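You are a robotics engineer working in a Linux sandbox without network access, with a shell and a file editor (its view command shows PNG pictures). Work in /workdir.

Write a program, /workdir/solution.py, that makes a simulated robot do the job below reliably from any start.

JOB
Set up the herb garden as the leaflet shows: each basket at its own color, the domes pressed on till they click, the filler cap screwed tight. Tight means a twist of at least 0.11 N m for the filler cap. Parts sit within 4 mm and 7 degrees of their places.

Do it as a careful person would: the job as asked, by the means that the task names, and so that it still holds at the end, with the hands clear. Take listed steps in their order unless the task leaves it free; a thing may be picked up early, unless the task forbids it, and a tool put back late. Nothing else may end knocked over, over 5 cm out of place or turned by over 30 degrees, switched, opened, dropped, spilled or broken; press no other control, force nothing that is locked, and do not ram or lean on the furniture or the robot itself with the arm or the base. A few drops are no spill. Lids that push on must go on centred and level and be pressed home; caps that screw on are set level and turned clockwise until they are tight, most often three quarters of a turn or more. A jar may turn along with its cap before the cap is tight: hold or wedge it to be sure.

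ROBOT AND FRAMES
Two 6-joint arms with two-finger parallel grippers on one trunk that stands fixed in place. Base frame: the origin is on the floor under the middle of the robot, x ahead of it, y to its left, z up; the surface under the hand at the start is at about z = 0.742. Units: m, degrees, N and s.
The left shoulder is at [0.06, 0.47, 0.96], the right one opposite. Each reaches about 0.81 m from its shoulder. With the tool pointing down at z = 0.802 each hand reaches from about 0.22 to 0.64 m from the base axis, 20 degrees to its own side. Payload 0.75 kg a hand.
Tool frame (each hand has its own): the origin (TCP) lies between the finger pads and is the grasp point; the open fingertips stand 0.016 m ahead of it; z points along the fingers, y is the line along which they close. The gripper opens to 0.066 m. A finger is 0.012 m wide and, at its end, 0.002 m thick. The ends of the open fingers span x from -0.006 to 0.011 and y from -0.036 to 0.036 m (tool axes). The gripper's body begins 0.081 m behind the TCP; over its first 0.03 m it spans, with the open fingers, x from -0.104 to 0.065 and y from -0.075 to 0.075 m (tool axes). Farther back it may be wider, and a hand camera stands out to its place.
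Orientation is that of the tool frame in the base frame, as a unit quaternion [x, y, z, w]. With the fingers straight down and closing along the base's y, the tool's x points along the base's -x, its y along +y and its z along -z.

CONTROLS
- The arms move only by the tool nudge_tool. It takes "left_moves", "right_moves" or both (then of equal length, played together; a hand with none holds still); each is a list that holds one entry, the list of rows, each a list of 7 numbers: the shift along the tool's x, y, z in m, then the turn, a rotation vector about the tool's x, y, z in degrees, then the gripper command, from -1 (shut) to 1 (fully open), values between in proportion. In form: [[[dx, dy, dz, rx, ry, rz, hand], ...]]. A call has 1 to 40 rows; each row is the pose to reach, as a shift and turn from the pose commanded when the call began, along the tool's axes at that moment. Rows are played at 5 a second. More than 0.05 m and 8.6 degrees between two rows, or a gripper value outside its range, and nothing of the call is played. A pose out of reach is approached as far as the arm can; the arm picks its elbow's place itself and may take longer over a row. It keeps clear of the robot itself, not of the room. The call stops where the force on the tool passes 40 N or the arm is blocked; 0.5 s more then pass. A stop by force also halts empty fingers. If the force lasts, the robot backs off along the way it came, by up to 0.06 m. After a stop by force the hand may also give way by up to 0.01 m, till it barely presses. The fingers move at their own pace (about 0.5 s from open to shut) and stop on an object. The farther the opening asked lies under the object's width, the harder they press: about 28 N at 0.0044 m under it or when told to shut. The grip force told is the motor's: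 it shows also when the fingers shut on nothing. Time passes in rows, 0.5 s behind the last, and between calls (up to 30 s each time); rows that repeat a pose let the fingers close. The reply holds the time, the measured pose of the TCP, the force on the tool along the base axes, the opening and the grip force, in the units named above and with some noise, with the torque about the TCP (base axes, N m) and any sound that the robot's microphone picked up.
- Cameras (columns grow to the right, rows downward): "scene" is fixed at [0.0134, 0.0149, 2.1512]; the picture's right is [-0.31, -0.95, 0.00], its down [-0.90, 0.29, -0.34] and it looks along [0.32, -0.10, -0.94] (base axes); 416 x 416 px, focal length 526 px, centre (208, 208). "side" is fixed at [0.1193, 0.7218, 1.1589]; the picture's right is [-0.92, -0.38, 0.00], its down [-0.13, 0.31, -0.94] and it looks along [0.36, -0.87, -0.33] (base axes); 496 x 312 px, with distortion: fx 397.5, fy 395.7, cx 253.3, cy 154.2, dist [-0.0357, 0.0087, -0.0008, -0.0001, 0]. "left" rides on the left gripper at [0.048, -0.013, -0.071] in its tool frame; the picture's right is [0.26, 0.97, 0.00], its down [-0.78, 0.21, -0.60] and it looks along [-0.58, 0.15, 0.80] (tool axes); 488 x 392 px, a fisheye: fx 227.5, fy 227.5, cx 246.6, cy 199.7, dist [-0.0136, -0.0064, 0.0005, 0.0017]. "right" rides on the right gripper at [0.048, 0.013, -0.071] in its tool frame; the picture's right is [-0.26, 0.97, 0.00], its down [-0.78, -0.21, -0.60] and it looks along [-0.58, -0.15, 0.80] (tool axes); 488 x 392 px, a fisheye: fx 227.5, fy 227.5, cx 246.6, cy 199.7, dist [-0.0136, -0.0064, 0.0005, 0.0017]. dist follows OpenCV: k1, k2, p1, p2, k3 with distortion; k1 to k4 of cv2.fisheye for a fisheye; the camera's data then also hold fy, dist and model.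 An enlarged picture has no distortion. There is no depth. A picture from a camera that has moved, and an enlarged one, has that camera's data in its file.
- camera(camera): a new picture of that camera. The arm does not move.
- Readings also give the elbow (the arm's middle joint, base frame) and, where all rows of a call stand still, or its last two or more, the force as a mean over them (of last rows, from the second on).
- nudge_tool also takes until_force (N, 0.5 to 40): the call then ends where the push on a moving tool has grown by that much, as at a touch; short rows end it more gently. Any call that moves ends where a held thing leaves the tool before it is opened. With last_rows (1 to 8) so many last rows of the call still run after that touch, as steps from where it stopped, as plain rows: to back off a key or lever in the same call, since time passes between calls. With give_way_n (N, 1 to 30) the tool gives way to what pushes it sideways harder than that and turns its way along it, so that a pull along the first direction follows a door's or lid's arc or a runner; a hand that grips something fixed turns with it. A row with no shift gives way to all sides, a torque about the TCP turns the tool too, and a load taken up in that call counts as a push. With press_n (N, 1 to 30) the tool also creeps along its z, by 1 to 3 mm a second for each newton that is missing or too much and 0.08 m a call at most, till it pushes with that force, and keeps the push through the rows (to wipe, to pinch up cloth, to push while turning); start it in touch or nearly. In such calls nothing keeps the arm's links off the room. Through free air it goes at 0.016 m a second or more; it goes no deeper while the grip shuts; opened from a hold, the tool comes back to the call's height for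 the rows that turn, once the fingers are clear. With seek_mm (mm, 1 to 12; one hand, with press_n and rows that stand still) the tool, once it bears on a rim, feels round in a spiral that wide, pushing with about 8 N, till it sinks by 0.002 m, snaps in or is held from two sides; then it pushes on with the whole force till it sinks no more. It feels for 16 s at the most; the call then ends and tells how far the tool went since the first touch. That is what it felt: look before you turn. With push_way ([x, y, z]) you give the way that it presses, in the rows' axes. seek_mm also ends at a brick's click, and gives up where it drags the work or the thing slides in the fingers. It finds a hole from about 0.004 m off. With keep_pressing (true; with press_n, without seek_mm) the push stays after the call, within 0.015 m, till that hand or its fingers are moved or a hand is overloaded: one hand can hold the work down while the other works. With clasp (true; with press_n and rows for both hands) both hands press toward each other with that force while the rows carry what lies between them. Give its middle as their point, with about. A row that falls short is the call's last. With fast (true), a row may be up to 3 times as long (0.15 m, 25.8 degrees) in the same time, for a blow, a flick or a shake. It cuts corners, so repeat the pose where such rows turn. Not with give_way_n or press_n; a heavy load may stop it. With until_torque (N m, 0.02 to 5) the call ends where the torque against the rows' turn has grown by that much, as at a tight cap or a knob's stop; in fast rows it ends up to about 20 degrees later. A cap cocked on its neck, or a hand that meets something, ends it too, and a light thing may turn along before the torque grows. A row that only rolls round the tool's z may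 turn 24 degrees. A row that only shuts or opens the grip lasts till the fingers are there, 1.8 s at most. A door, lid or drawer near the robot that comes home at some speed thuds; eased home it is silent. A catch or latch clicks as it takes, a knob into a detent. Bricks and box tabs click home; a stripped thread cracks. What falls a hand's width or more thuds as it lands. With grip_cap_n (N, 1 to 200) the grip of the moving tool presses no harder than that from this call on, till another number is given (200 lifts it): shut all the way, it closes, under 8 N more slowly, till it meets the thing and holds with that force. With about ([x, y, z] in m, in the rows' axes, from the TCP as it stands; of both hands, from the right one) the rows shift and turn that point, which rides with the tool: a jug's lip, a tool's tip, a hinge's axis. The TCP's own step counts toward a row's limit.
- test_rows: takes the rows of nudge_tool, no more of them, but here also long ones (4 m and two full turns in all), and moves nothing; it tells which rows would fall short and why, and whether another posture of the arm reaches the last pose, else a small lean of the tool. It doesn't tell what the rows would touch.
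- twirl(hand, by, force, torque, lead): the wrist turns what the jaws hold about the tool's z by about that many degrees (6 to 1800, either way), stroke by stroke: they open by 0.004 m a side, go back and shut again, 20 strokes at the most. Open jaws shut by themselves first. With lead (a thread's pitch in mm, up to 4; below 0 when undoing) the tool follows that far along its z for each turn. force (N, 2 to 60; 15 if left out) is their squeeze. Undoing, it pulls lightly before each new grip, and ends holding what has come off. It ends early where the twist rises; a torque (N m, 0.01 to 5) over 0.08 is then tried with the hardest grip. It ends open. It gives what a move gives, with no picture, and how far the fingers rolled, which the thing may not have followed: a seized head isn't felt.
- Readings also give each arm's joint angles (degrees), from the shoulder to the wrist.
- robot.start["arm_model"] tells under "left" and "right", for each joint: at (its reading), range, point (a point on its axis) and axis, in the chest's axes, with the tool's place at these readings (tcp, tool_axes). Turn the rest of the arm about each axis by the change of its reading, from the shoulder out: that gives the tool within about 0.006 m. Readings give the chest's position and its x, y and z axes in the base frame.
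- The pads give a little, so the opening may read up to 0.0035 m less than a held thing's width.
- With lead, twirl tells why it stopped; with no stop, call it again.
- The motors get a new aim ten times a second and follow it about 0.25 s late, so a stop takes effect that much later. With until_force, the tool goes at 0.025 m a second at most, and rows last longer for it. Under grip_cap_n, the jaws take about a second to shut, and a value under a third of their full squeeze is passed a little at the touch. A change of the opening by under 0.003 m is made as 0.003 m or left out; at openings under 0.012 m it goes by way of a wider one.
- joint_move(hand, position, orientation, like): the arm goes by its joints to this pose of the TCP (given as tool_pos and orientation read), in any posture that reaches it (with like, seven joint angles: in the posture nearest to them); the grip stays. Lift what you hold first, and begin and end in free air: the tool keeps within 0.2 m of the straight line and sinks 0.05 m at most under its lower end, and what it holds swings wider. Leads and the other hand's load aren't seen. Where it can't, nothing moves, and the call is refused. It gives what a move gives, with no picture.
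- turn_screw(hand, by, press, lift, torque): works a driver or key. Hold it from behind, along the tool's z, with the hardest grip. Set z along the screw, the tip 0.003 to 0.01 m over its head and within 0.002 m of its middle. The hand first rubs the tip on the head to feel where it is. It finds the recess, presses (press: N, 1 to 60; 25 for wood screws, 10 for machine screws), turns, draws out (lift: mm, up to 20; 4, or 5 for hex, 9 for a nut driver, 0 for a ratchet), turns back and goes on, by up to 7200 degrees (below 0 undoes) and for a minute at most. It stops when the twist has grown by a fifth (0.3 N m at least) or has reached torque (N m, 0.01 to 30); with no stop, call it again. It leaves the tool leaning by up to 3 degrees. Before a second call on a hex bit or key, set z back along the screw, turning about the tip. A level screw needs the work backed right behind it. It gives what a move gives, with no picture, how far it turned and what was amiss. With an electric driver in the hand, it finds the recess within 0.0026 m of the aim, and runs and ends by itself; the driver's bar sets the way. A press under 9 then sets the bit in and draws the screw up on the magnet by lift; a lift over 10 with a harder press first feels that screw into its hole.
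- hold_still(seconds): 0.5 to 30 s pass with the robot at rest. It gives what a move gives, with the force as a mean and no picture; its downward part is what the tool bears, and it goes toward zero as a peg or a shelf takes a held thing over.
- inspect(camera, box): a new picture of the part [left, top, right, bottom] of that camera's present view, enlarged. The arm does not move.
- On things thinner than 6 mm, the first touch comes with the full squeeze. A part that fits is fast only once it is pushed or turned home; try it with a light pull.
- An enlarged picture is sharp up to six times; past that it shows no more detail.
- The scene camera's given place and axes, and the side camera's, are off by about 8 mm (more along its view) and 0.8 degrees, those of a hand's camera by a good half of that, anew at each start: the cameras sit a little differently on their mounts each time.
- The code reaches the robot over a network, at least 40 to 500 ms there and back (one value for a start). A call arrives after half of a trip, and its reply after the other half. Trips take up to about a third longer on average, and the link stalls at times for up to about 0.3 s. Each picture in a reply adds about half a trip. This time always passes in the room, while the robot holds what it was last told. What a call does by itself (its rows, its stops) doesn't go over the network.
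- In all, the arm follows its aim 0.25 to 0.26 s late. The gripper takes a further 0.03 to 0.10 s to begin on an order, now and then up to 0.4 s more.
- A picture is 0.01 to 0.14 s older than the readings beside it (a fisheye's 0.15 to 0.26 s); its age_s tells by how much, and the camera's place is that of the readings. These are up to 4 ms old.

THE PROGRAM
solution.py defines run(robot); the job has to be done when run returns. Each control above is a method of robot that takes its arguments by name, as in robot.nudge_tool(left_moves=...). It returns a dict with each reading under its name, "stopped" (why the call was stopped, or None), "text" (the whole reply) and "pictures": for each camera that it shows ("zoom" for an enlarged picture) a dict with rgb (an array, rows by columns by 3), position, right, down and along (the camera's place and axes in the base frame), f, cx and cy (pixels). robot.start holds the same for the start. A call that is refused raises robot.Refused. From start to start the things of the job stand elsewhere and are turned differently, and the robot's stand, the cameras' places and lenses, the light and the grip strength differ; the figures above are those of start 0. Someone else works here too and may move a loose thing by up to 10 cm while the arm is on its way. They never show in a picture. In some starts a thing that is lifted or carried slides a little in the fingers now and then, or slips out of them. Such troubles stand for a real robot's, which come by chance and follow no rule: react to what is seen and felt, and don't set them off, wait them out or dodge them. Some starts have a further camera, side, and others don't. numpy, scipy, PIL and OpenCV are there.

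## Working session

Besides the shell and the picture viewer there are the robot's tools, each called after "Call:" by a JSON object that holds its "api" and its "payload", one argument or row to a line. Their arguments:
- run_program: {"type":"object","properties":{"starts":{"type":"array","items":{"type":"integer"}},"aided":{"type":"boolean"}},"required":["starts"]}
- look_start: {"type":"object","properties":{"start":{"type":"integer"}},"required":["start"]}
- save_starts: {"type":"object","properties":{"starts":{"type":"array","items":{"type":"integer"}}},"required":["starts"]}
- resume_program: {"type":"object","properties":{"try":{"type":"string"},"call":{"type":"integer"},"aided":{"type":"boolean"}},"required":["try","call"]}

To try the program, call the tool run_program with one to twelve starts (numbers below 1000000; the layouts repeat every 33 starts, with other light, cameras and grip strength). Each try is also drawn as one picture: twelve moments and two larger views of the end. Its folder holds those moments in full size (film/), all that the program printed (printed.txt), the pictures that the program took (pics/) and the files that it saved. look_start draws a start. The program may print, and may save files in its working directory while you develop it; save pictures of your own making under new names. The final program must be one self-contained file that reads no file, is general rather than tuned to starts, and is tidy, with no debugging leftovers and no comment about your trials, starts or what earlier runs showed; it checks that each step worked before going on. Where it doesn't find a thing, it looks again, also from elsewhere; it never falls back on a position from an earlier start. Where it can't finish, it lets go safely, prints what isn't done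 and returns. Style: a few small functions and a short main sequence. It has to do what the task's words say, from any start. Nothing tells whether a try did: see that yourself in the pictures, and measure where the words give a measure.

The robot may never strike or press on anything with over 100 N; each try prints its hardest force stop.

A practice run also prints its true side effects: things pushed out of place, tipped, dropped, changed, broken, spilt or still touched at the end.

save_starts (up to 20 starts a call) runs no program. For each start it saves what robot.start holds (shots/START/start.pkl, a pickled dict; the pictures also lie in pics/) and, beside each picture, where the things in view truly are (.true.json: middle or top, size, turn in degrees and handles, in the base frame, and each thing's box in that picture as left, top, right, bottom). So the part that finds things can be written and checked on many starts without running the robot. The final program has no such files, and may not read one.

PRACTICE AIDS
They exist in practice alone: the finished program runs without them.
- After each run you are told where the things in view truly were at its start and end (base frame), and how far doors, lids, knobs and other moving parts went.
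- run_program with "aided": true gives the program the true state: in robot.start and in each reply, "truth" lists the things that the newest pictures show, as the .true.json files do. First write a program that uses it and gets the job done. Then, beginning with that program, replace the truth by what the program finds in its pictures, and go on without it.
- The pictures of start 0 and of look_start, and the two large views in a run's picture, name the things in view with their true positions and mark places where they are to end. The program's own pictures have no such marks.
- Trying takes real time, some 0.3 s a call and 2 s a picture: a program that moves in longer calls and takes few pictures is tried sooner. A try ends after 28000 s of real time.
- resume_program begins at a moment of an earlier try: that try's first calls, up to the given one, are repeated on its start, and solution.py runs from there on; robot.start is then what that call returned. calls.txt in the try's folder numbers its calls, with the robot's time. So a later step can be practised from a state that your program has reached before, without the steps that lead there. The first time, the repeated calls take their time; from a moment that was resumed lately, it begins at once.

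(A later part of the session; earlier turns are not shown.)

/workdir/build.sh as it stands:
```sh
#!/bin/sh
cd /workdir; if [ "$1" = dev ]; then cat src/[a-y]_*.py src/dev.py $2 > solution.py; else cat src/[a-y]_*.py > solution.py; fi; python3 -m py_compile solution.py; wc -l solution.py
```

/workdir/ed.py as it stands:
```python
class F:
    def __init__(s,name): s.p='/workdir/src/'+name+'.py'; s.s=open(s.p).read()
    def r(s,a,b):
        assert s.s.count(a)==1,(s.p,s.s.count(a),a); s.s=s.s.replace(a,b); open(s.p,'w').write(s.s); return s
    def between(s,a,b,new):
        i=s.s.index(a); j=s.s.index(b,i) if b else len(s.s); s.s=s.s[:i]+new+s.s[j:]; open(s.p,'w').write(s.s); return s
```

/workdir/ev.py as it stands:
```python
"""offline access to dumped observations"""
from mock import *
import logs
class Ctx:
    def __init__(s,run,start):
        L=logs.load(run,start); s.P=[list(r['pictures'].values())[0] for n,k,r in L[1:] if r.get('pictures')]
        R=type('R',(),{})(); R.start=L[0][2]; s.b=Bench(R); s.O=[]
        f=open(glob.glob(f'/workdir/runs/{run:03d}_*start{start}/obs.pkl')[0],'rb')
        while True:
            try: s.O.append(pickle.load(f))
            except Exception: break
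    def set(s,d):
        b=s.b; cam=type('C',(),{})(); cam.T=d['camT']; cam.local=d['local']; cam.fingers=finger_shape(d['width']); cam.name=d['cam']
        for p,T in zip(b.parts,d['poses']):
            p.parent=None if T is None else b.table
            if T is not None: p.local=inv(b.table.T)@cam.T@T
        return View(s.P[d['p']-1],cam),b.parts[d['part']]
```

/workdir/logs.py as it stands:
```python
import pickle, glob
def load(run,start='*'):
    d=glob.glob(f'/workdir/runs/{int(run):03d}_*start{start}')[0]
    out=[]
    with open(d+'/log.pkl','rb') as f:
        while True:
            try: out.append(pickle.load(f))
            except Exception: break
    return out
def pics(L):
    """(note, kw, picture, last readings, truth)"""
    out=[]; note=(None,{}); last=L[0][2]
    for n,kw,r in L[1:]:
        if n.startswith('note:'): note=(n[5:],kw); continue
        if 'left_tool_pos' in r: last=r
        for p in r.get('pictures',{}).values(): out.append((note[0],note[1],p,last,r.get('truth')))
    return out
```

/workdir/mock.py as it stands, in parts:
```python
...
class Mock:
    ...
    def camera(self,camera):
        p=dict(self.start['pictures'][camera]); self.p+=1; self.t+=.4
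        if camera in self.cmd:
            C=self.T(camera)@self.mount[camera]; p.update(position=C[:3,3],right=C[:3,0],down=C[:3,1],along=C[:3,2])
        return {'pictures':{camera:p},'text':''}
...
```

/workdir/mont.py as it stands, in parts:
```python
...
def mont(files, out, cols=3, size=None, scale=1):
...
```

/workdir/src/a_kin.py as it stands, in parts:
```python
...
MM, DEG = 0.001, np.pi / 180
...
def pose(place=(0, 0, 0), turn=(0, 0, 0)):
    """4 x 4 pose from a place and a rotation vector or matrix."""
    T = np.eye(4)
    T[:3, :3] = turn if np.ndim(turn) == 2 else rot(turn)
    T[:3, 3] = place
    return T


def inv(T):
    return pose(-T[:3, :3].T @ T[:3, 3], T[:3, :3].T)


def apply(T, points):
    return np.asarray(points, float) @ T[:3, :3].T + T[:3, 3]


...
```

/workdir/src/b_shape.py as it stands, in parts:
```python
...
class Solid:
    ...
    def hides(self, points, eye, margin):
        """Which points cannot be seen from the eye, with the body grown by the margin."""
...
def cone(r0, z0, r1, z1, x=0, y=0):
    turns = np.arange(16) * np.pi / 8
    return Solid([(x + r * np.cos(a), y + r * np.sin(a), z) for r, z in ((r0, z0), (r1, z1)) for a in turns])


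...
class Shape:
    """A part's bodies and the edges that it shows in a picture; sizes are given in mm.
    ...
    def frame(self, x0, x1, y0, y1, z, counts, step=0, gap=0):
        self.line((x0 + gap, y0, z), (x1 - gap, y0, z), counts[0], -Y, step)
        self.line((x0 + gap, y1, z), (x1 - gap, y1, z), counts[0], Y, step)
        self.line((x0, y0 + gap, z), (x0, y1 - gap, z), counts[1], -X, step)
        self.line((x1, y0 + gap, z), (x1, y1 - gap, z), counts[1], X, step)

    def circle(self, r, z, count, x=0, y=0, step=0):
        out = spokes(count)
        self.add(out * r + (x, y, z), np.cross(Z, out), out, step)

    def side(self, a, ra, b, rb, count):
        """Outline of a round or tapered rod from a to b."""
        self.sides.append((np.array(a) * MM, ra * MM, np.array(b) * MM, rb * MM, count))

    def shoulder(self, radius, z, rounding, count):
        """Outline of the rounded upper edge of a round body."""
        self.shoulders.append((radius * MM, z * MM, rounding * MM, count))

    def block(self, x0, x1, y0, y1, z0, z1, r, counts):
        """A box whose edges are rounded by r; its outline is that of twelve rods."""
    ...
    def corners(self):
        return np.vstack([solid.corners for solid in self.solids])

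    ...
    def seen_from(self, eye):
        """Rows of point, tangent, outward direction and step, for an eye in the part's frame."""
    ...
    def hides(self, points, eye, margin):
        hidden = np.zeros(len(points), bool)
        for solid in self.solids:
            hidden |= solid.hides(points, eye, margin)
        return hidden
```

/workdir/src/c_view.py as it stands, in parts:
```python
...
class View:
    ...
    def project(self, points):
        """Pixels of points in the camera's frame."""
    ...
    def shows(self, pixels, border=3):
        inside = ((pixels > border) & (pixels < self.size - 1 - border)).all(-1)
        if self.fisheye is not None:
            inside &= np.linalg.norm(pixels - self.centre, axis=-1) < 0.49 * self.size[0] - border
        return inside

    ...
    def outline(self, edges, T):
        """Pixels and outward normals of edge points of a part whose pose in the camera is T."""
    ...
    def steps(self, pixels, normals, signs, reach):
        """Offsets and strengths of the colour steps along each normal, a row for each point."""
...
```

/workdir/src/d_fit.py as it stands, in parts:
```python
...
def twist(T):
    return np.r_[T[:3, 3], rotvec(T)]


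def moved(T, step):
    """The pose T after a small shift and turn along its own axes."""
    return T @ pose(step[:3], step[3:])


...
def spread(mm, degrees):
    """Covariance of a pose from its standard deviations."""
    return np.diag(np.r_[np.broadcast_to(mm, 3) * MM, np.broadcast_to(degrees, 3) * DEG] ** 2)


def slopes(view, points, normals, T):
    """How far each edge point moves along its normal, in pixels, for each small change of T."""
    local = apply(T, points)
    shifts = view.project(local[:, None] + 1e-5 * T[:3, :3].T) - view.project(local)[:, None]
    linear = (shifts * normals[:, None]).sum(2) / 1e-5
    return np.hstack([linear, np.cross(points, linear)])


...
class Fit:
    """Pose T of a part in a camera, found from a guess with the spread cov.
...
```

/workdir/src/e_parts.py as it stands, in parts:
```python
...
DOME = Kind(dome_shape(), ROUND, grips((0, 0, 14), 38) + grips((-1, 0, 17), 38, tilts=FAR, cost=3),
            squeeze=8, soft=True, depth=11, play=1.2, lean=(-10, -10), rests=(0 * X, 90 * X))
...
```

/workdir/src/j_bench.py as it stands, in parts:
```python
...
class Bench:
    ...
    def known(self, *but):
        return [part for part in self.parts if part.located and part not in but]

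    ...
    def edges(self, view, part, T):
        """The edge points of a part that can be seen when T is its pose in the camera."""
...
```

View /workdir/v/a.png

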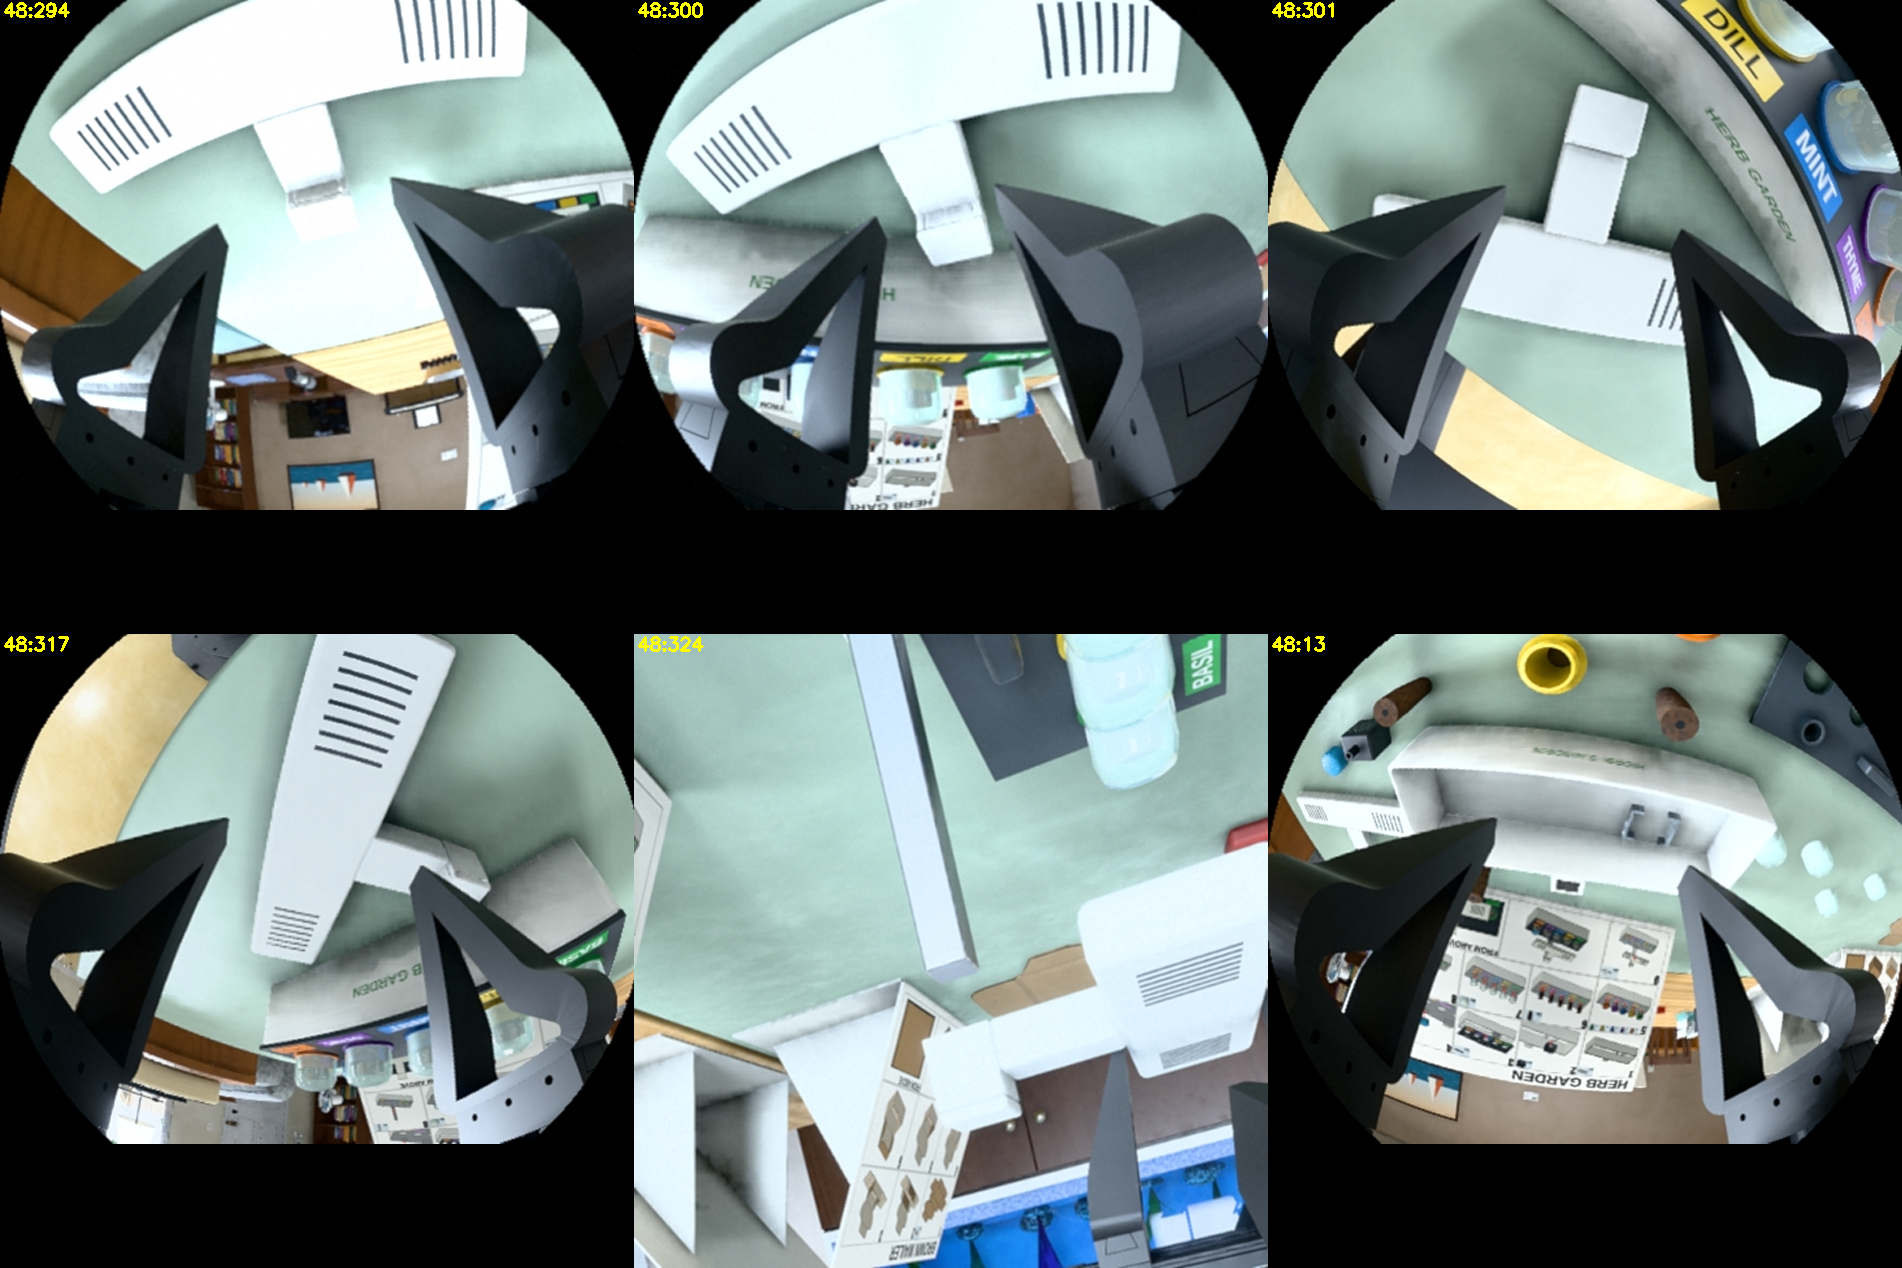

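```bash
cd /workdir && cat > gfit.py <<'E'
"""joint fit of shape parameters over logged observations"""
from ev import *
import copy, mont
def gather(run,starts,name,keep=lambda d:True,step=1):
    V=[]
    for st in starts:
        c=Ctx(run,st)
        for d in [d for d in c.O if d['name']==name and keep(d)][::step]:
            v,p=c.set(d)
            if p.parent is None: continue
            scr=[(o.kind.shape,inv(o.T)@v.T,-0.3*MM) for o in c.b.known(p)]+[(v.camera.fingers,v.camera.local@inv(v.camera.T)@v.T,0.8*MM)]
            T=inv(v.T)@p.T; u,s,w=np.linalg.svd(T[:3,:3]); T[:3,:3]=u@w
            v.rgb=np.uint8(v.rgb)
            V.append(dict(v=v,T=T,T0=T.copy(),scr=scr,tag=f"{st}:{d['p']}",d=d))
        del c
    return V
def vis(o,S):
    T=o['T']; v=o['v']; eye=inv(T)[:3,3]; E=S.seen_from(eye)
    ok=v.shows(v.project(apply(T,E[:,:3])))&~S.hides(E[:,:3],eye,-0.15*MM)
    for s,U,m in o['scr']: ok&=~s.hides(apply(U@T,E[:,:3]),U[:3,3],m)
    return E,ok,eye
def solve(V,build,G,FIX=(),reaches=(3,3,2,2,1.5,1.5,1,1,.7,.7,.5),sd=(2,2),start=0):
    names=[k for k in G if k not in FIX]; n=len(names)
    for it,reach in enumerate(reaches):
        S=build(**G); dS=[build(**{**G,k:G[k]+0.01}) for k in names]
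        H=np.eye(n)*(0.5 if it>=start else 1e8); b=np.zeros(n); back=[]; allr=[]; fo=[]
        for o in V:
            E,ok,eye=vis(o,S); v=o['v']; T=o['T']
            if ok.sum()<20: continue
            rgb=v.rgb; v.rgb=np.float32(rgb)
            px,nr=v.outline(E[ok],T); J=slopes(v,E[ok,:3],nr,T); sc=np.linalg.norm(J[:,:3],axis=1)*MM
            g=(reach*sc*0.6+.5); off,stg=v.steps(px,nr,E[ok,9],3*g.max()); v.rgb=rgb
            j=(np.minimum(stg,0.15)*np.exp(-0.5*(off/g[:,None])**2)).argmax(1); ar=np.arange(len(j)); r=off[ar,j]
            gr=np.hypot(.4,.15*sc)
            w=np.clip(stg[ar,j]/0.04-0.3,0,1)/(1+(r/g)**2)**2; allr+=list((r/sc)[w>0.1]); o['px'],o['w']=px,w; fo+=list(w>.3); w=w/gr**2
            cols=[]
            for s in dS:
                F=s.seen_from(eye)
                cols.append(((v.project(apply(T,F[ok,:3]))-px)*nr).sum(1)/0.01 if len(F)==len(E) else 0*r)
            K=np.array(cols).T; W=np.linalg.inv(spread(*sd))
            A=J.T@(J*w[:,None])+W; B=J.T@(K*w[:,None]); a=J.T@(w*r)+W@twist(inv(T)@o['T0']); Ai=np.linalg.inv(A)
            H+=K.T@(K*w[:,None])-B.T@Ai@B; b+=K.T@(w*r)-B.T@Ai@a; back.append((o,Ai,B,a))
        x=np.linalg.solve(H,b)
        for k,dx in zip(names,x): G[k]+=dx
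        for o,Ai,B,a in back: o['T']=moved(o['T'],Ai@(a-B@x))
    print(len(V),'rms %.2f found %.2f'%(np.std(allr),np.mean(fo)),' '.join(f'{k}={v:.1f}' for k,v in G.items()))
def draw(V,cols=3,s=1.3,crop=0):
    ims=[]
    for o in V:
        if 'px' not in o: continue
        rgb=o['v'].rgb; px=o['px']
        if crop:
            m=(px.max(0)+px.min(0))/2; h=np.ptp(px,axis=0).max()*0.65; s=crop/2/h; A=np.float32([[s,0,crop/2-s*m[0]],[0,s,crop/2-s*m[1]]])
            im=cv2.warpAffine(rgb[:,:,::-1],A,(crop,crop),flags=cv2.INTER_CUBIC); q=px*s+A[:,2]
        else: im=cv2.resize(rgb[:,:,::-1],None,fx=s,fy=s,interpolation=cv2.INTER_CUBIC); q=(px+.5)*s-.5
        for a,w in zip(q,o['w']): cv2.circle(im,tuple(int(t) for t in a*16),14,(0,200,0) if w>.3 else (0,0,255),-1,cv2.LINE_AA,4)
        cv2.putText(im,o['tag'],(3,16),0,.6,(0,255,255),2); ims.append(im)
    mont.mont(ims,'v/a.png',cols)
E
cat > t.py <<'E'
from gfit import *
V=gather(20,(46,48,51),'lamp',lambda d:d['p']>20 and (not d['held'] or d['p'] in (245,246,249,251,261,298,320,321,324,326,347,397,401,403,413)))
def build(L,y0,y1,z0,z1,r,aw,a0,az0,az1,ar,sw,s0,s1,sz,sr,x0,x1,hw,g0,g1,gz):
    s=Shape()
    s.block(-L,L,y0,y1,z0,z1,r,(30,10,2)); s.block(-aw,aw,a0,s0+3,az0,az1,ar,(4,10,0)); s.block(-sw,sw,s0,s1,0,sz,sr,(8,6,6))
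    for x in np.linspace(x0,x1,7):
        for e in (-1,1): s.frame(e*x-hw,e*x+hw,g0,g1,z1+gz,(1,2),1)
    return s
G=dict(L=109.9,y0=-58.4,y1=-8.6,z0=.5,z1=17,r=3,aw=15,a0=-12,az0=6,az1=18,ar=2,sw=15.4,s0=33.6,s1=58.4,sz=31.,sr=.7,x0=50,x1=90,hw=.9,g0=-48,g1=-19,gz=.2)
solve(V,build,G,FIX=('L','y0','gz','s1'),sd=(3,3),reaches=(4,4,3,3,3,2,2,2,1.5,1.5,1,1,.7,.7))
pickle.dump((V,G),open('/tmp/lamp.pkl','wb')) if 0 else 0
draw(V[1::6][:9])
E
time python3 t.py
```

```text
68 rms 0.24 found 0.83 L=109.9 y0=-58.4 y1=-8.1 z0=0.6 z1=18.0 r=4.1 aw=15.3 a0=-8.6 az0=0.2 az1=17.8 ar=0.6 sw=15.3 s0=33.9 s1=58.4 sz=30.4 sr=0.0 x0=49.9 x1=89.9 hw=1.0 g0=-47.2 g1=-19.3 gz=0.2
real	0m37.241s
user	0m36.140s
sys	0m0.379s
```

View /workdir/v/a.png

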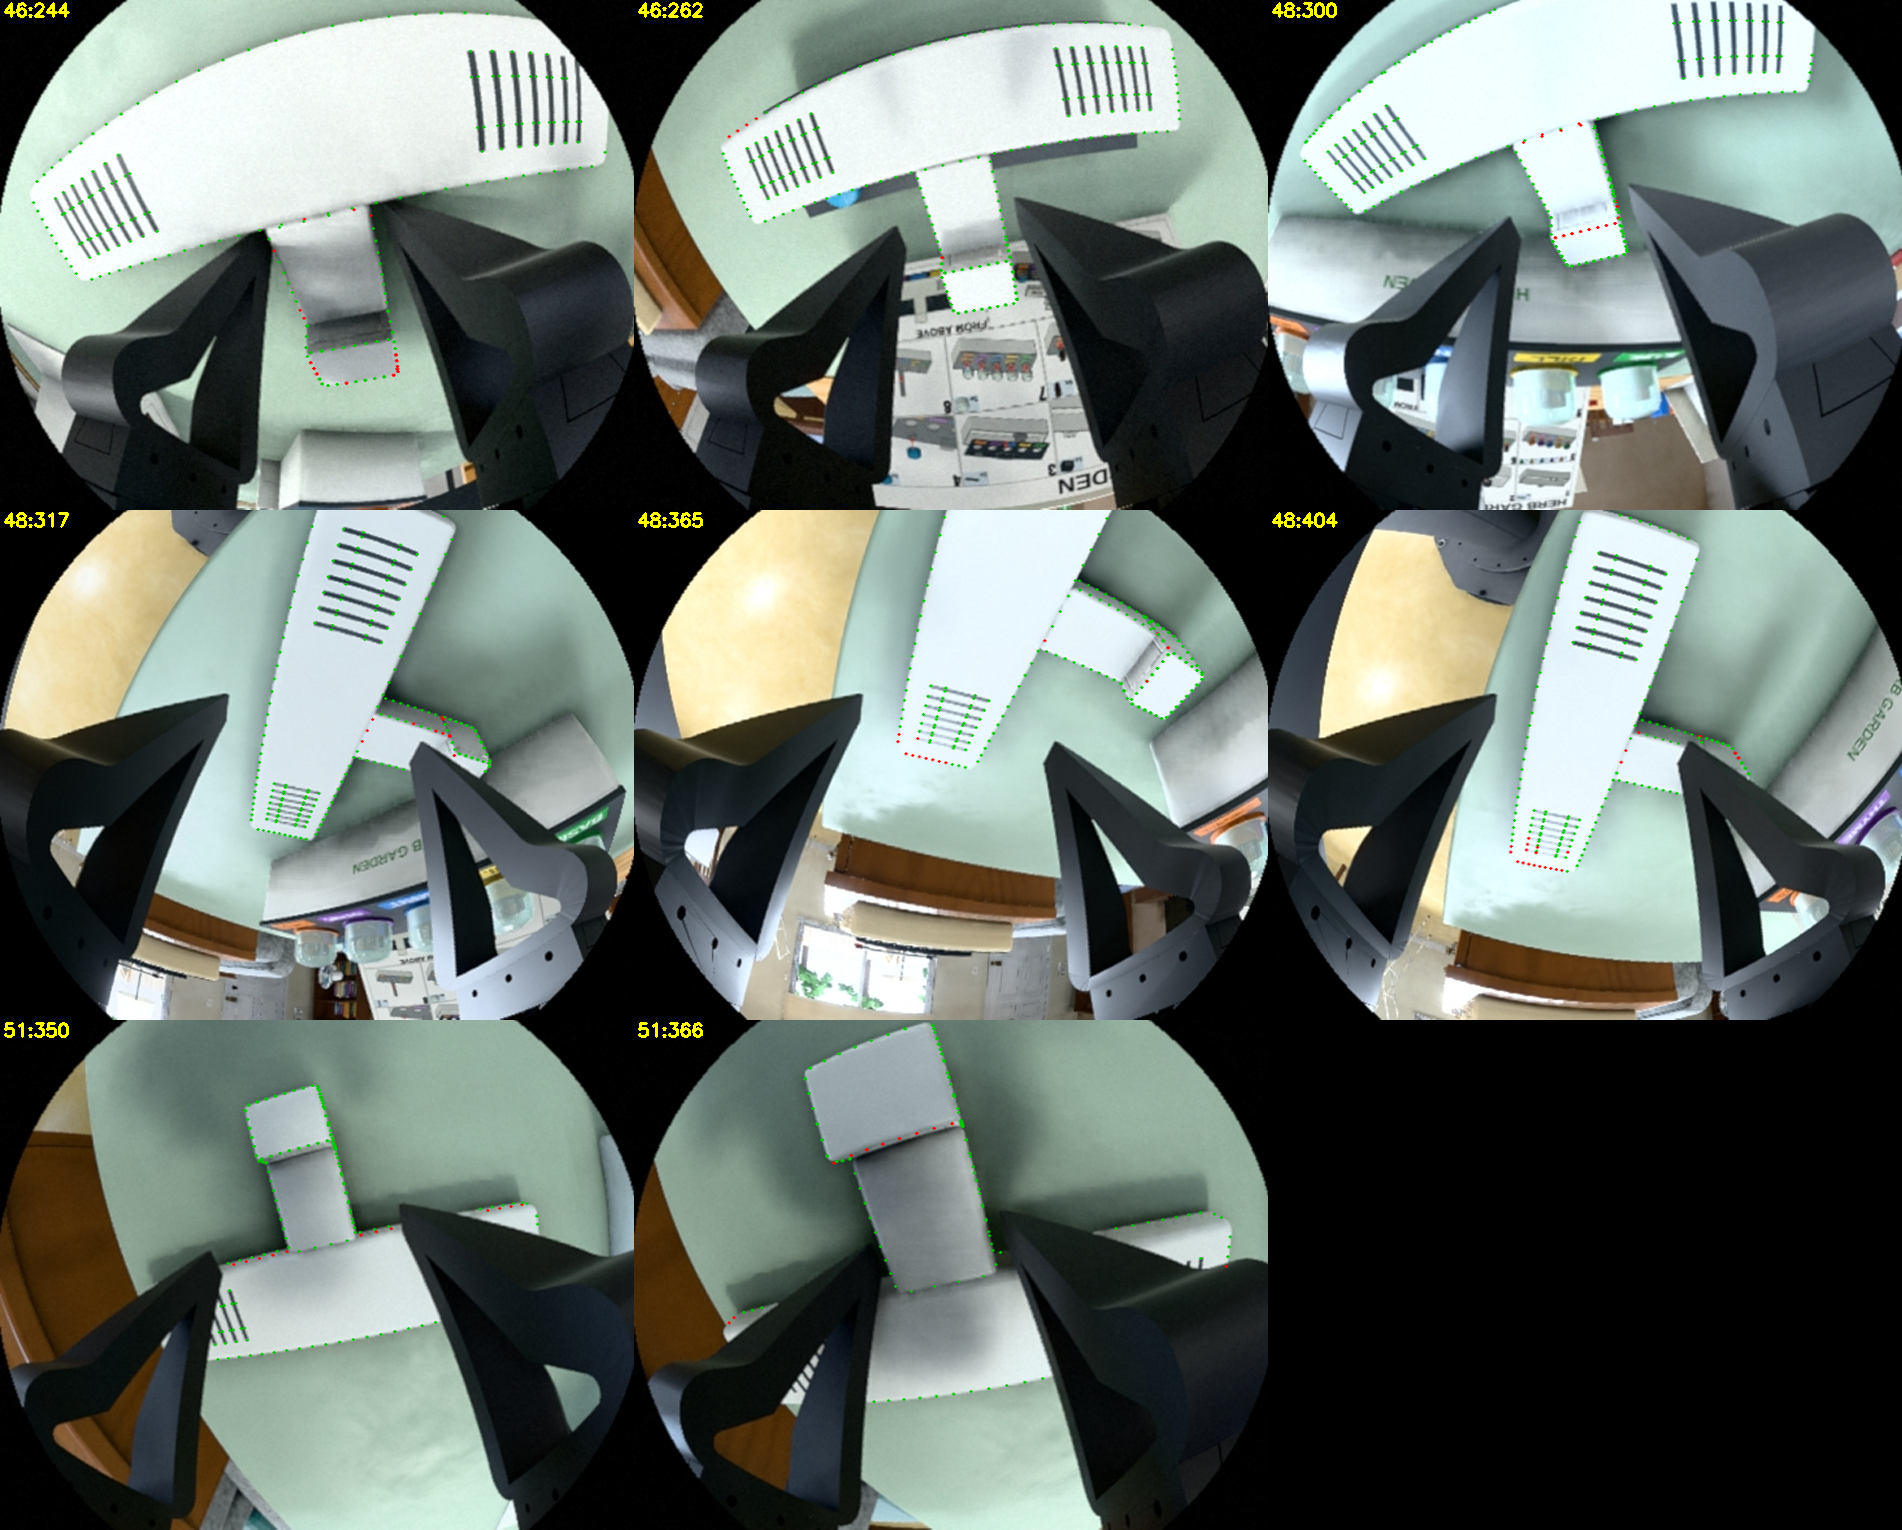

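```bash
cd /workdir && cat > t.py <<'E'
from gfit import *
V=gather(20,(49,52,53,47),'dome',lambda d:d['p']>20 and not d['held'] and d['poses'][d['part']] is not None and (d['camT']@d['poses'][d['part']])[2,3]<0.77 and d['cam']!='scene' and np.linalg.norm(d['poses'][d['part']][:3,3])<.2)
print(len(V))
ims=[]
for o in V[::2][:24]:
    rgb=o['v'].rgb; px=o['v'].project(apply(o['T'],DOME.shape.corners())); crop=300
    m=(px.max(0)+px.min(0))/2; h=np.ptp(px,axis=0).max()*0.65; s=crop/2/h; A=np.float32([[s,0,crop/2-s*m[0]],[0,s,crop/2-s*m[1]]])
    im=cv2.warpAffine(rgb[:,:,::-1],A,(crop,crop),flags=cv2.INTER_CUBIC); mid=im[90:210,90:210].mean((0,1))
    im=np.uint8(np.clip((im-mid)*3+150,0,255)); cv2.putText(im,o['tag']+(' ok' if o['d']['ok'] else ' NO'),(3,16),0,.6,(0,0,255),2); ims.append(im)
mont.mont(ims,'v/a.png',6)
E
time python3 t.py
```

```text
74
real	0m2.215s
user	0m1.443s
sys	0m0.662s
```

View /workdir/v/a.png

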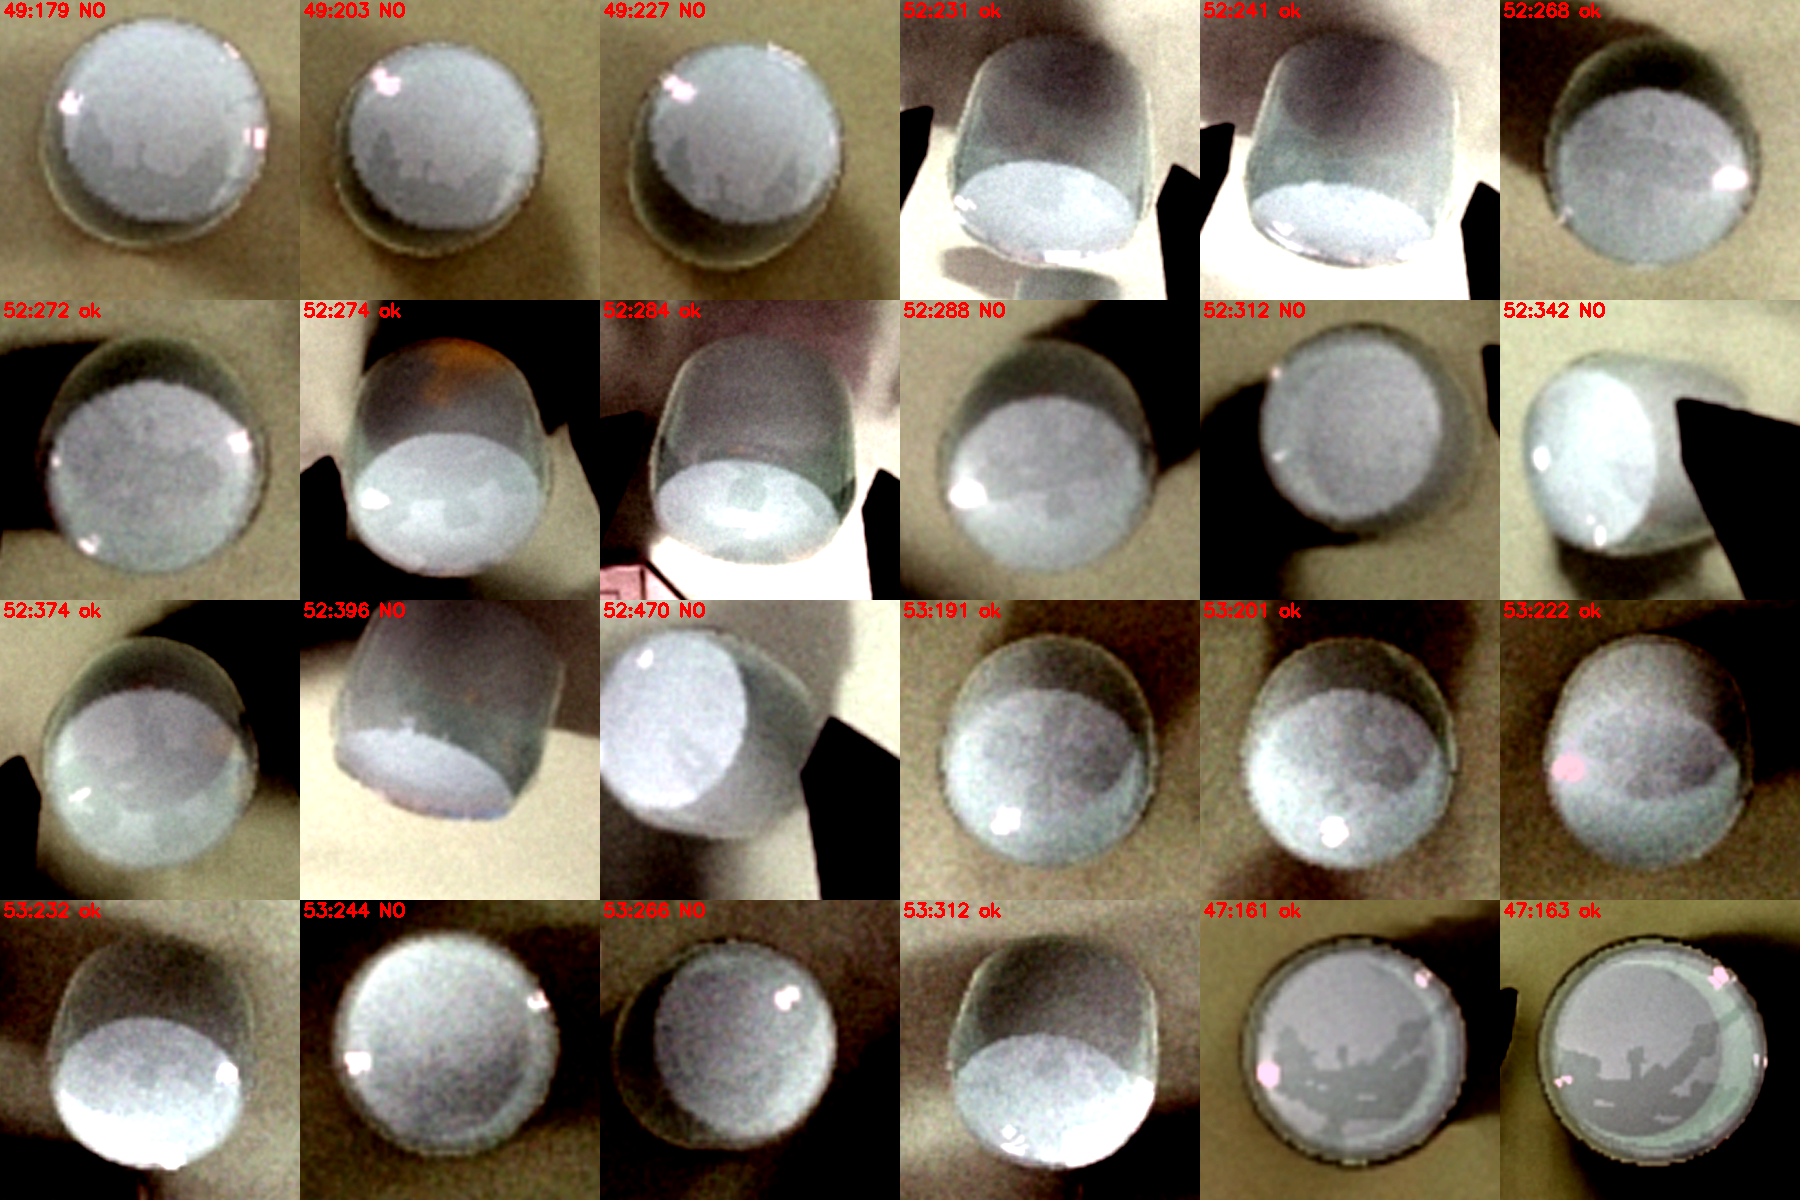

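```bash
cd /workdir && cat > t.py <<'E'
from gfit import *
V=gather(20,(46,47,48,50,52,53),'dome',lambda d:d['ok'] and d['p']>20 and not d['held'] and d['poses'][d['part']] is not None and (d['camT']@d['poses'][d['part']])[2,3]<0.77 and d['cam']!='scene' and np.linalg.norm(d['poses'][d['part']][:3,3])<.2)
def build(r0,r1,z1,sr,sz,sq,cr,cz):
    s = Shape(cone(18.7, 0, 18.5, 21), cone(18.5, 21, cr-.3, cz), cone(cr-.3, cz, 8.4, 30.5))
    s.circle(r0, 0.1, 48)
    s.side((0, 0, 0), r0, (0, 0, z1), r1, 8)
    s.shoulder(sr, sz, sq, 40)
    s.circle(cr,cz,40,step=-1)
    return s
G=dict(r0=19.1,r1=18.95,z1=21,sr=8.45,sz=21,sq=10.5,cr=17,cz=26.5)
solve(V,build,G,FIX=('r0','r1','z1','sr','sz','sq'),sd=(.3,.3),reaches=(3,3,2,2,1.5,1.5,1,1,.7,.7))
solve(V,build,G,FIX=('z1',),sd=(1,.3),reaches=(1.5,1.5,1,1,.7,.7))
draw(V[1::3][:18],6,crop=300)
E
time python3 t.py
```

```text
107 rms 0.30 found 0.66 r0=19.1 r1=18.9 z1=21.0 sr=8.4 sz=21.0 sq=10.5 cr=16.0 cz=28.9
107 rms 0.30 found 0.68 r0=19.2 r1=19.1 z1=21.0 sr=8.1 sz=21.5 sq=10.4 cr=16.0 cz=28.7
real	0m9.228s
user	0m8.066s
sys	0m0.749s
```

View /workdir/v/a.png

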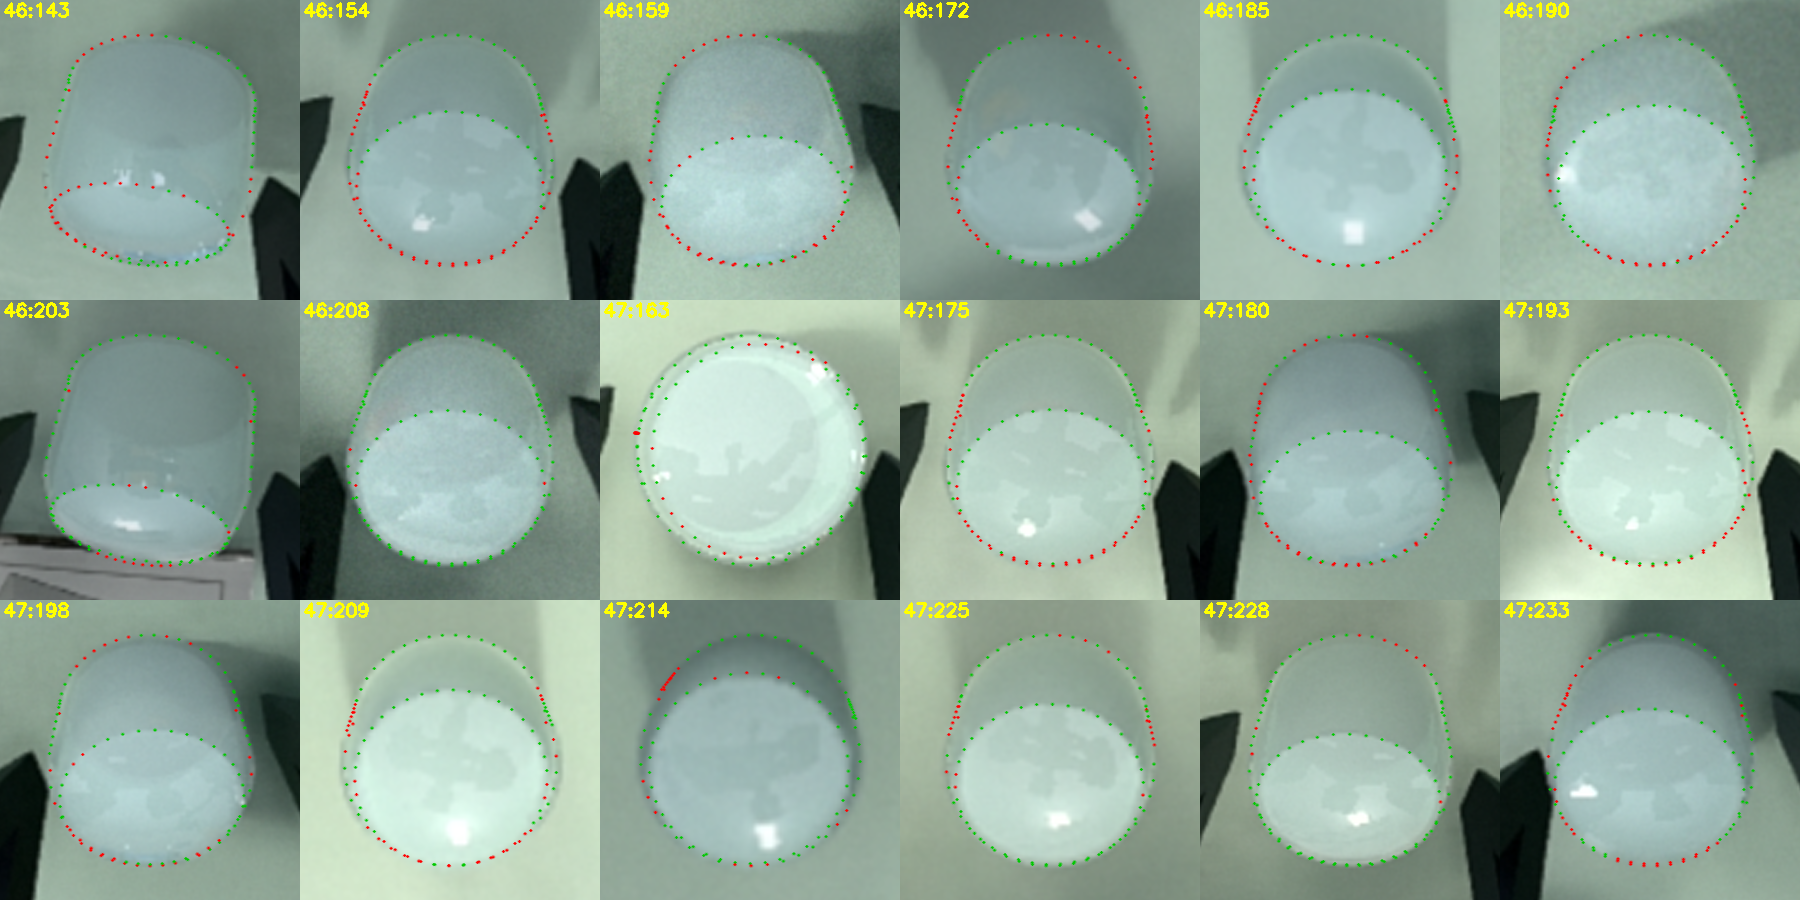

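```bash
cd /workdir && python3 - <<'E'
from ed import F
f=F('e_parts')
f.r("    s.shoulder(8.45, 21, 10.5, 40)\n","    s.shoulder(8.3, 21.3, 10.5, 40)\n    s.circle(16, 28.8, 40, step=-1)\n")
f.r("""    s.block(-109.8, 109.8, -58.4, -12.6, 0.5, 18, 3, (30, 10, 2))
    s.block(-15, 15, -16, 37, 0.5, 18, 2, (0, 10, 0))
    s.block(-15.4, 15.4, 33.6, 58.4, 0, 31.2, 0.7, (8, 6, 6))""","""    s.block(-109.9, 109.9, -58.4, -8.2, 0.3, 18, 4, (30, 10, 2))
    s.block(-15.3, 15.3, -9, 36, 0.2, 17.9, 0.6, (0, 10, 0))
    s.block(-15.3, 15.3, 33.8, 58.4, 0, 30.6, 0.3, (8, 6, 6))""")
f.r("s.frame(e * x - 0.9, e * x + 0.9, -49, -22, 18.1, (1, 2), 1)","s.frame(e * x - 1, e * x + 1, -47.3, -19.3, 18.2, (1, 2), 1)")
E
./build.sh dev; cat mock.py | head -20; cat > t.py <<'E'
from ev import *
old=Shape(*DOME.shape.solids); old.circle(19.1,.1,48); old.side((0,0,0),19.1,(0,0,21),18.95,8); old.shoulder(8.45,21,10.5,40)
new=DOME.shape
R=[]
for st in range(46,54):
    c=Ctx(20,st); b=c.b
    O=[d for d in c.O if d['name']=='dome' and d['p']>20 and not d['held'] and d['poses'][d['part']] is not None and d['cam']!='scene' and (d['camT']@d['poses'][d['part']])[2,3]<0.75 and (d['camT']@d['poses'][d['part']])[2,2]>.9 and np.linalg.norm(d['poses'][d['part']][:3,3])<.2]
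    for d in O:
        v,p=c.set(d); row=[st,d['p'],d['ok']]
        for S in (old,new):
            DOME.shape=S
            for off in ((0,0,0),(.012,0,0),(0,-.025,0),(0.045,0,0)):
                f=Fit(v,p,lambda T:b.edges(v,p,T),d['guess']@pose(off),d['doubt']); row.append(f.share if f.count>25 else 0)
        R.append(row)
    del c
R=np.array(R); np.save('/tmp/R.npy',R)
np.set_printoptions(precision=2,suppress=True,linewidth=200)
for st in range(46,54):
    r=R[R[:,0]==st]; print(st,len(r),'true min/med',r[:,[3,7]].min(0),np.median(r[:,[3,7]],0),'false max',r[:,4:7].max(0),r[:,8:].max(0),'med',np.median(r[:,8:],0))
print(R[R[:,7]<.7])
E
time python3 t.py
```

```text
2003 solution.py
"""kinematic mock: ideal arms, faked perception"""
import os; os.environ["OPENBLAS_NUM_THREADS"]="1"; os.environ["OMP_NUM_THREADS"]="1"
import glob, sys, pickle, lay, time, traceback
for _f in sorted(glob.glob('/workdir/src/[a-y]_*.py')): exec(compile(open(_f).read(),_f,'exec'))
np.set_printoptions(precision=2,suppress=True,linewidth=220)
def truth_poses(things):
    out={}
    for t in things:
        n=t['name']; key={'herb garden tank':'tank','garden pump':'pump','herb garden deck':'deck','peat sponge':'sponge','lamp post':'post','grow lamp':'lamp','filler cap':'filler cap'}.get(n,n.replace(' pod',''))
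        T=pose((*t['centre'][:2],t['foot_top_z'][0]),Z*t['yaw']*DEG)
        if key=='tank': T=T@pose((0,-.0125,0))
        if key=='post': T=T@POST.rests[0]
        out.setdefault(key,[]).append(T)
    return out
class Mock:
    class Refused(Exception): pass
    def __init__(self,i):
        self.start=pickle.load(open(f'/workdir/shots/{i}/start.pkl','rb')); s=self.start; self.t=0; self.n=0; self.p=0
        self.cmd={a:pose(s[a+'_tool_pos'],Rotation.from_quat(s[a+'_orientation']).as_matrix()) for a in ('left','right')}
        self.mount={a:inv(self.cmd[a])@View(s['pictures'][a],None).given for a in self.cmd}
46 23 true min/med [0.7  0.59] [0.77 0.8 ] false max [0.71 0.24 0.39] [0.88 0.22 0.3 ] med [0.17 0.09 0.11]
47 30 true min/med [0.66 0.64] [0.8  0.85] false max [0.5  0.16 0.31] [0.37 0.12 0.22] med [0.13 0.05 0.04]
48 10 true min/med [0.71 0.64] [0.83 0.72] false max [0.29 0.23 0.28] [0.22 0.17 0.2 ] med [0.07 0.07 0.01]
49 1 true min/med [0.71 0.78] [0.71 0.78] false max [0.11 0.08 0.02] [0.09 0.06 0.01] med [0.09 0.06 0.01]
50 19 true min/med [0.66 0.67] [0.91 0.88] false max [0.62 0.33 0.49] [0.79 0.33 0.45] med [0.24 0.16 0.24]
51 28 true min/med [0.62 0.67] [0.82 0.79] false max [0.47 0.29 0.17] [0.35 0.13 0.13] med [0.08 0.06 0.05]
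52 17 true min/med [0.56 0.63] [0.72 0.72] false max [0.52 0.4  0.26] [0.36 0.3  0.2 ] med [0.22 0.09 0.1 ]
53 11 true min/med [0.59 0.66] [0.77 0.79] false max [0.5  0.58 0.36] [0.37 0.36 0.26] med [0.23 0.21 0.13]
[[ 46.   143.     1.     0.7    0.06   0.08   0.03   0.65   0.03   0.04   0.03]
 [ 46.   168.     1.     0.74   0.21   0.04   0.02   0.68   0.15   0.04   0.02]
 [ 46.   169.     1.     0.73   0.1    0.12   0.12   0.59   0.08   0.12   0.08]
 [ 47.   215.     1.     0.67   0.13   0.05   0.08   0.66   0.11   0.07   0.05]
 [ 47.   233.     1.     0.75   0.08   0.04   0.05   0.64   0.08   0.06   0.03]
 [ 48.   244.     1.     0.9    0.05   0.13   0.     0.64   0.03   0.1    0.  ]
 [ 48.   245.     1.     0.96   0.08   0.21   0.06   0.67   0.06   0.17   0.03]
 [ 50.   336.     1.     0.72   0.19   0.12   0.14   0.67   0.17   0.1    0.04]
 [ 51.   235.     1.     0.82   0.07   0.07   0.08   0.67   0.08   0.05   0.04]
 [ 51.   296.     1.     0.62   0.21   0.08   0.09   0.69   0.16   0.09   0.07]
 [ 52.   240.     1.     0.8    0.07   0.09   0.02   0.7    0.12   0.08   0.01]
 [ 52.   273.     1.     0.68   0.39   0.04   0.21   0.63   0.22   0.04   0.14]
 [ 52.   283.     1.     0.66   0.26   0.16   0.1    0.7    0.25   0.08   0.07]
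 [ 52.   288.     0.     0.58   0.11   0.1    0.04   0.69   0.11   0.07   0.04]
 [ 52.   373.     1.     0.7    0.52   0.08   0.15   0.69   0.36   0.03   0.09]
 [ 52.   374.     1.     0.64   0.15   0.1    0.26   0.68   0.22   0.06   0.14]
 [ 53.   244.     0.     0.59   0.22   0.36   0.19   0.66   0.19   0.36   0.11]]
real	0m23.071s
user	0m22.253s
sys	0m0.588s
```

```bash
cd /workdir && cat > t.py <<'E'
from ev import *
def mk(step):
    s=Shape(*DOME.shape.solids); s.circle(19.1,.1,48); s.side((0,0,0),19.1,(0,0,21),18.95,8); s.shoulder(8.3,21.3,10.5,40)
    if step is not None: s.circle(16,28.8,40,step=step)
    return s
SS=[mk(None),mk(-1),mk(0)]
R=[]
for st in range(46,54):
    c=Ctx(20,st); b=c.b
    O=[d for d in c.O if d['name']=='dome' and d['p']>20 and d['poses'][d['part']] is not None and d['cam']!='scene' and (d['camT']@d['poses'][d['part']])[2,2]>.9 and np.linalg.norm(d['poses'][d['part']][:3,3])<.17]
    for d in O:
        cat=1 if d['held'] else 0 if (d['camT']@d['poses'][d['part']])[2,3]<0.75 else 2
        v,p=c.set(d); row=[st,d['p'],d['ok'],cat]
        b.squash=lambda part: pose()
        if d['held']:
            across=(d['local']@d['poses'][d['part']])[1,:3]; sh=np.clip(1-(d['width']+.7)/38,0,.25); b.squash=lambda part: pose(turn=np.eye(3)-sh*np.outer(across,across))
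        for S in SS:
            DOME.shape=S
            f=Fit(v,p,lambda T:b.edges(v,p,T),d['guess'],d['doubt']); row.append(f.share if f.count>40 else np.nan)
        R.append(row)
    del c
R=np.array(R); R=R[~np.isnan(R).any(1)]
for cat in range(3):
    r=R[R[:,3]==cat]; print(cat,len(r)); print(np.percentile(r[:,4:],[0,2,10,50],axis=0).T)
print(R[(R[:,5]<.62)][:30])
E
time python3 t.py
```

```text
0 139
[[0.57 0.63 0.69 0.81]
 [0.59 0.64 0.69 0.79]
 [0.64 0.65 0.72 0.82]]
1 253
[[0.64 0.72 0.81 0.92]
 [0.49 0.62 0.69 0.86]
 [0.57 0.66 0.72 0.89]]
2 216
[[0.56 0.86 0.92 0.99]
 [0.66 0.7  0.77 0.91]
 [0.69 0.77 0.83 0.93]]
[[ 46.   169.     1.     0.     0.73   0.59   0.77]
 [ 48.   182.     1.     1.     0.73   0.58   0.62]
 [ 51.   208.     1.     1.     0.75   0.49   0.57]
 [ 51.   209.     1.     1.     0.78   0.55   0.57]
 [ 51.   210.     1.     1.     0.89   0.61   0.62]
 [ 51.   211.     1.     1.     0.82   0.6    0.61]
 [ 53.   224.     1.     1.     0.79   0.6    0.68]]
real	0m54.386s
user	0m53.079s
sys	0m0.910s
```

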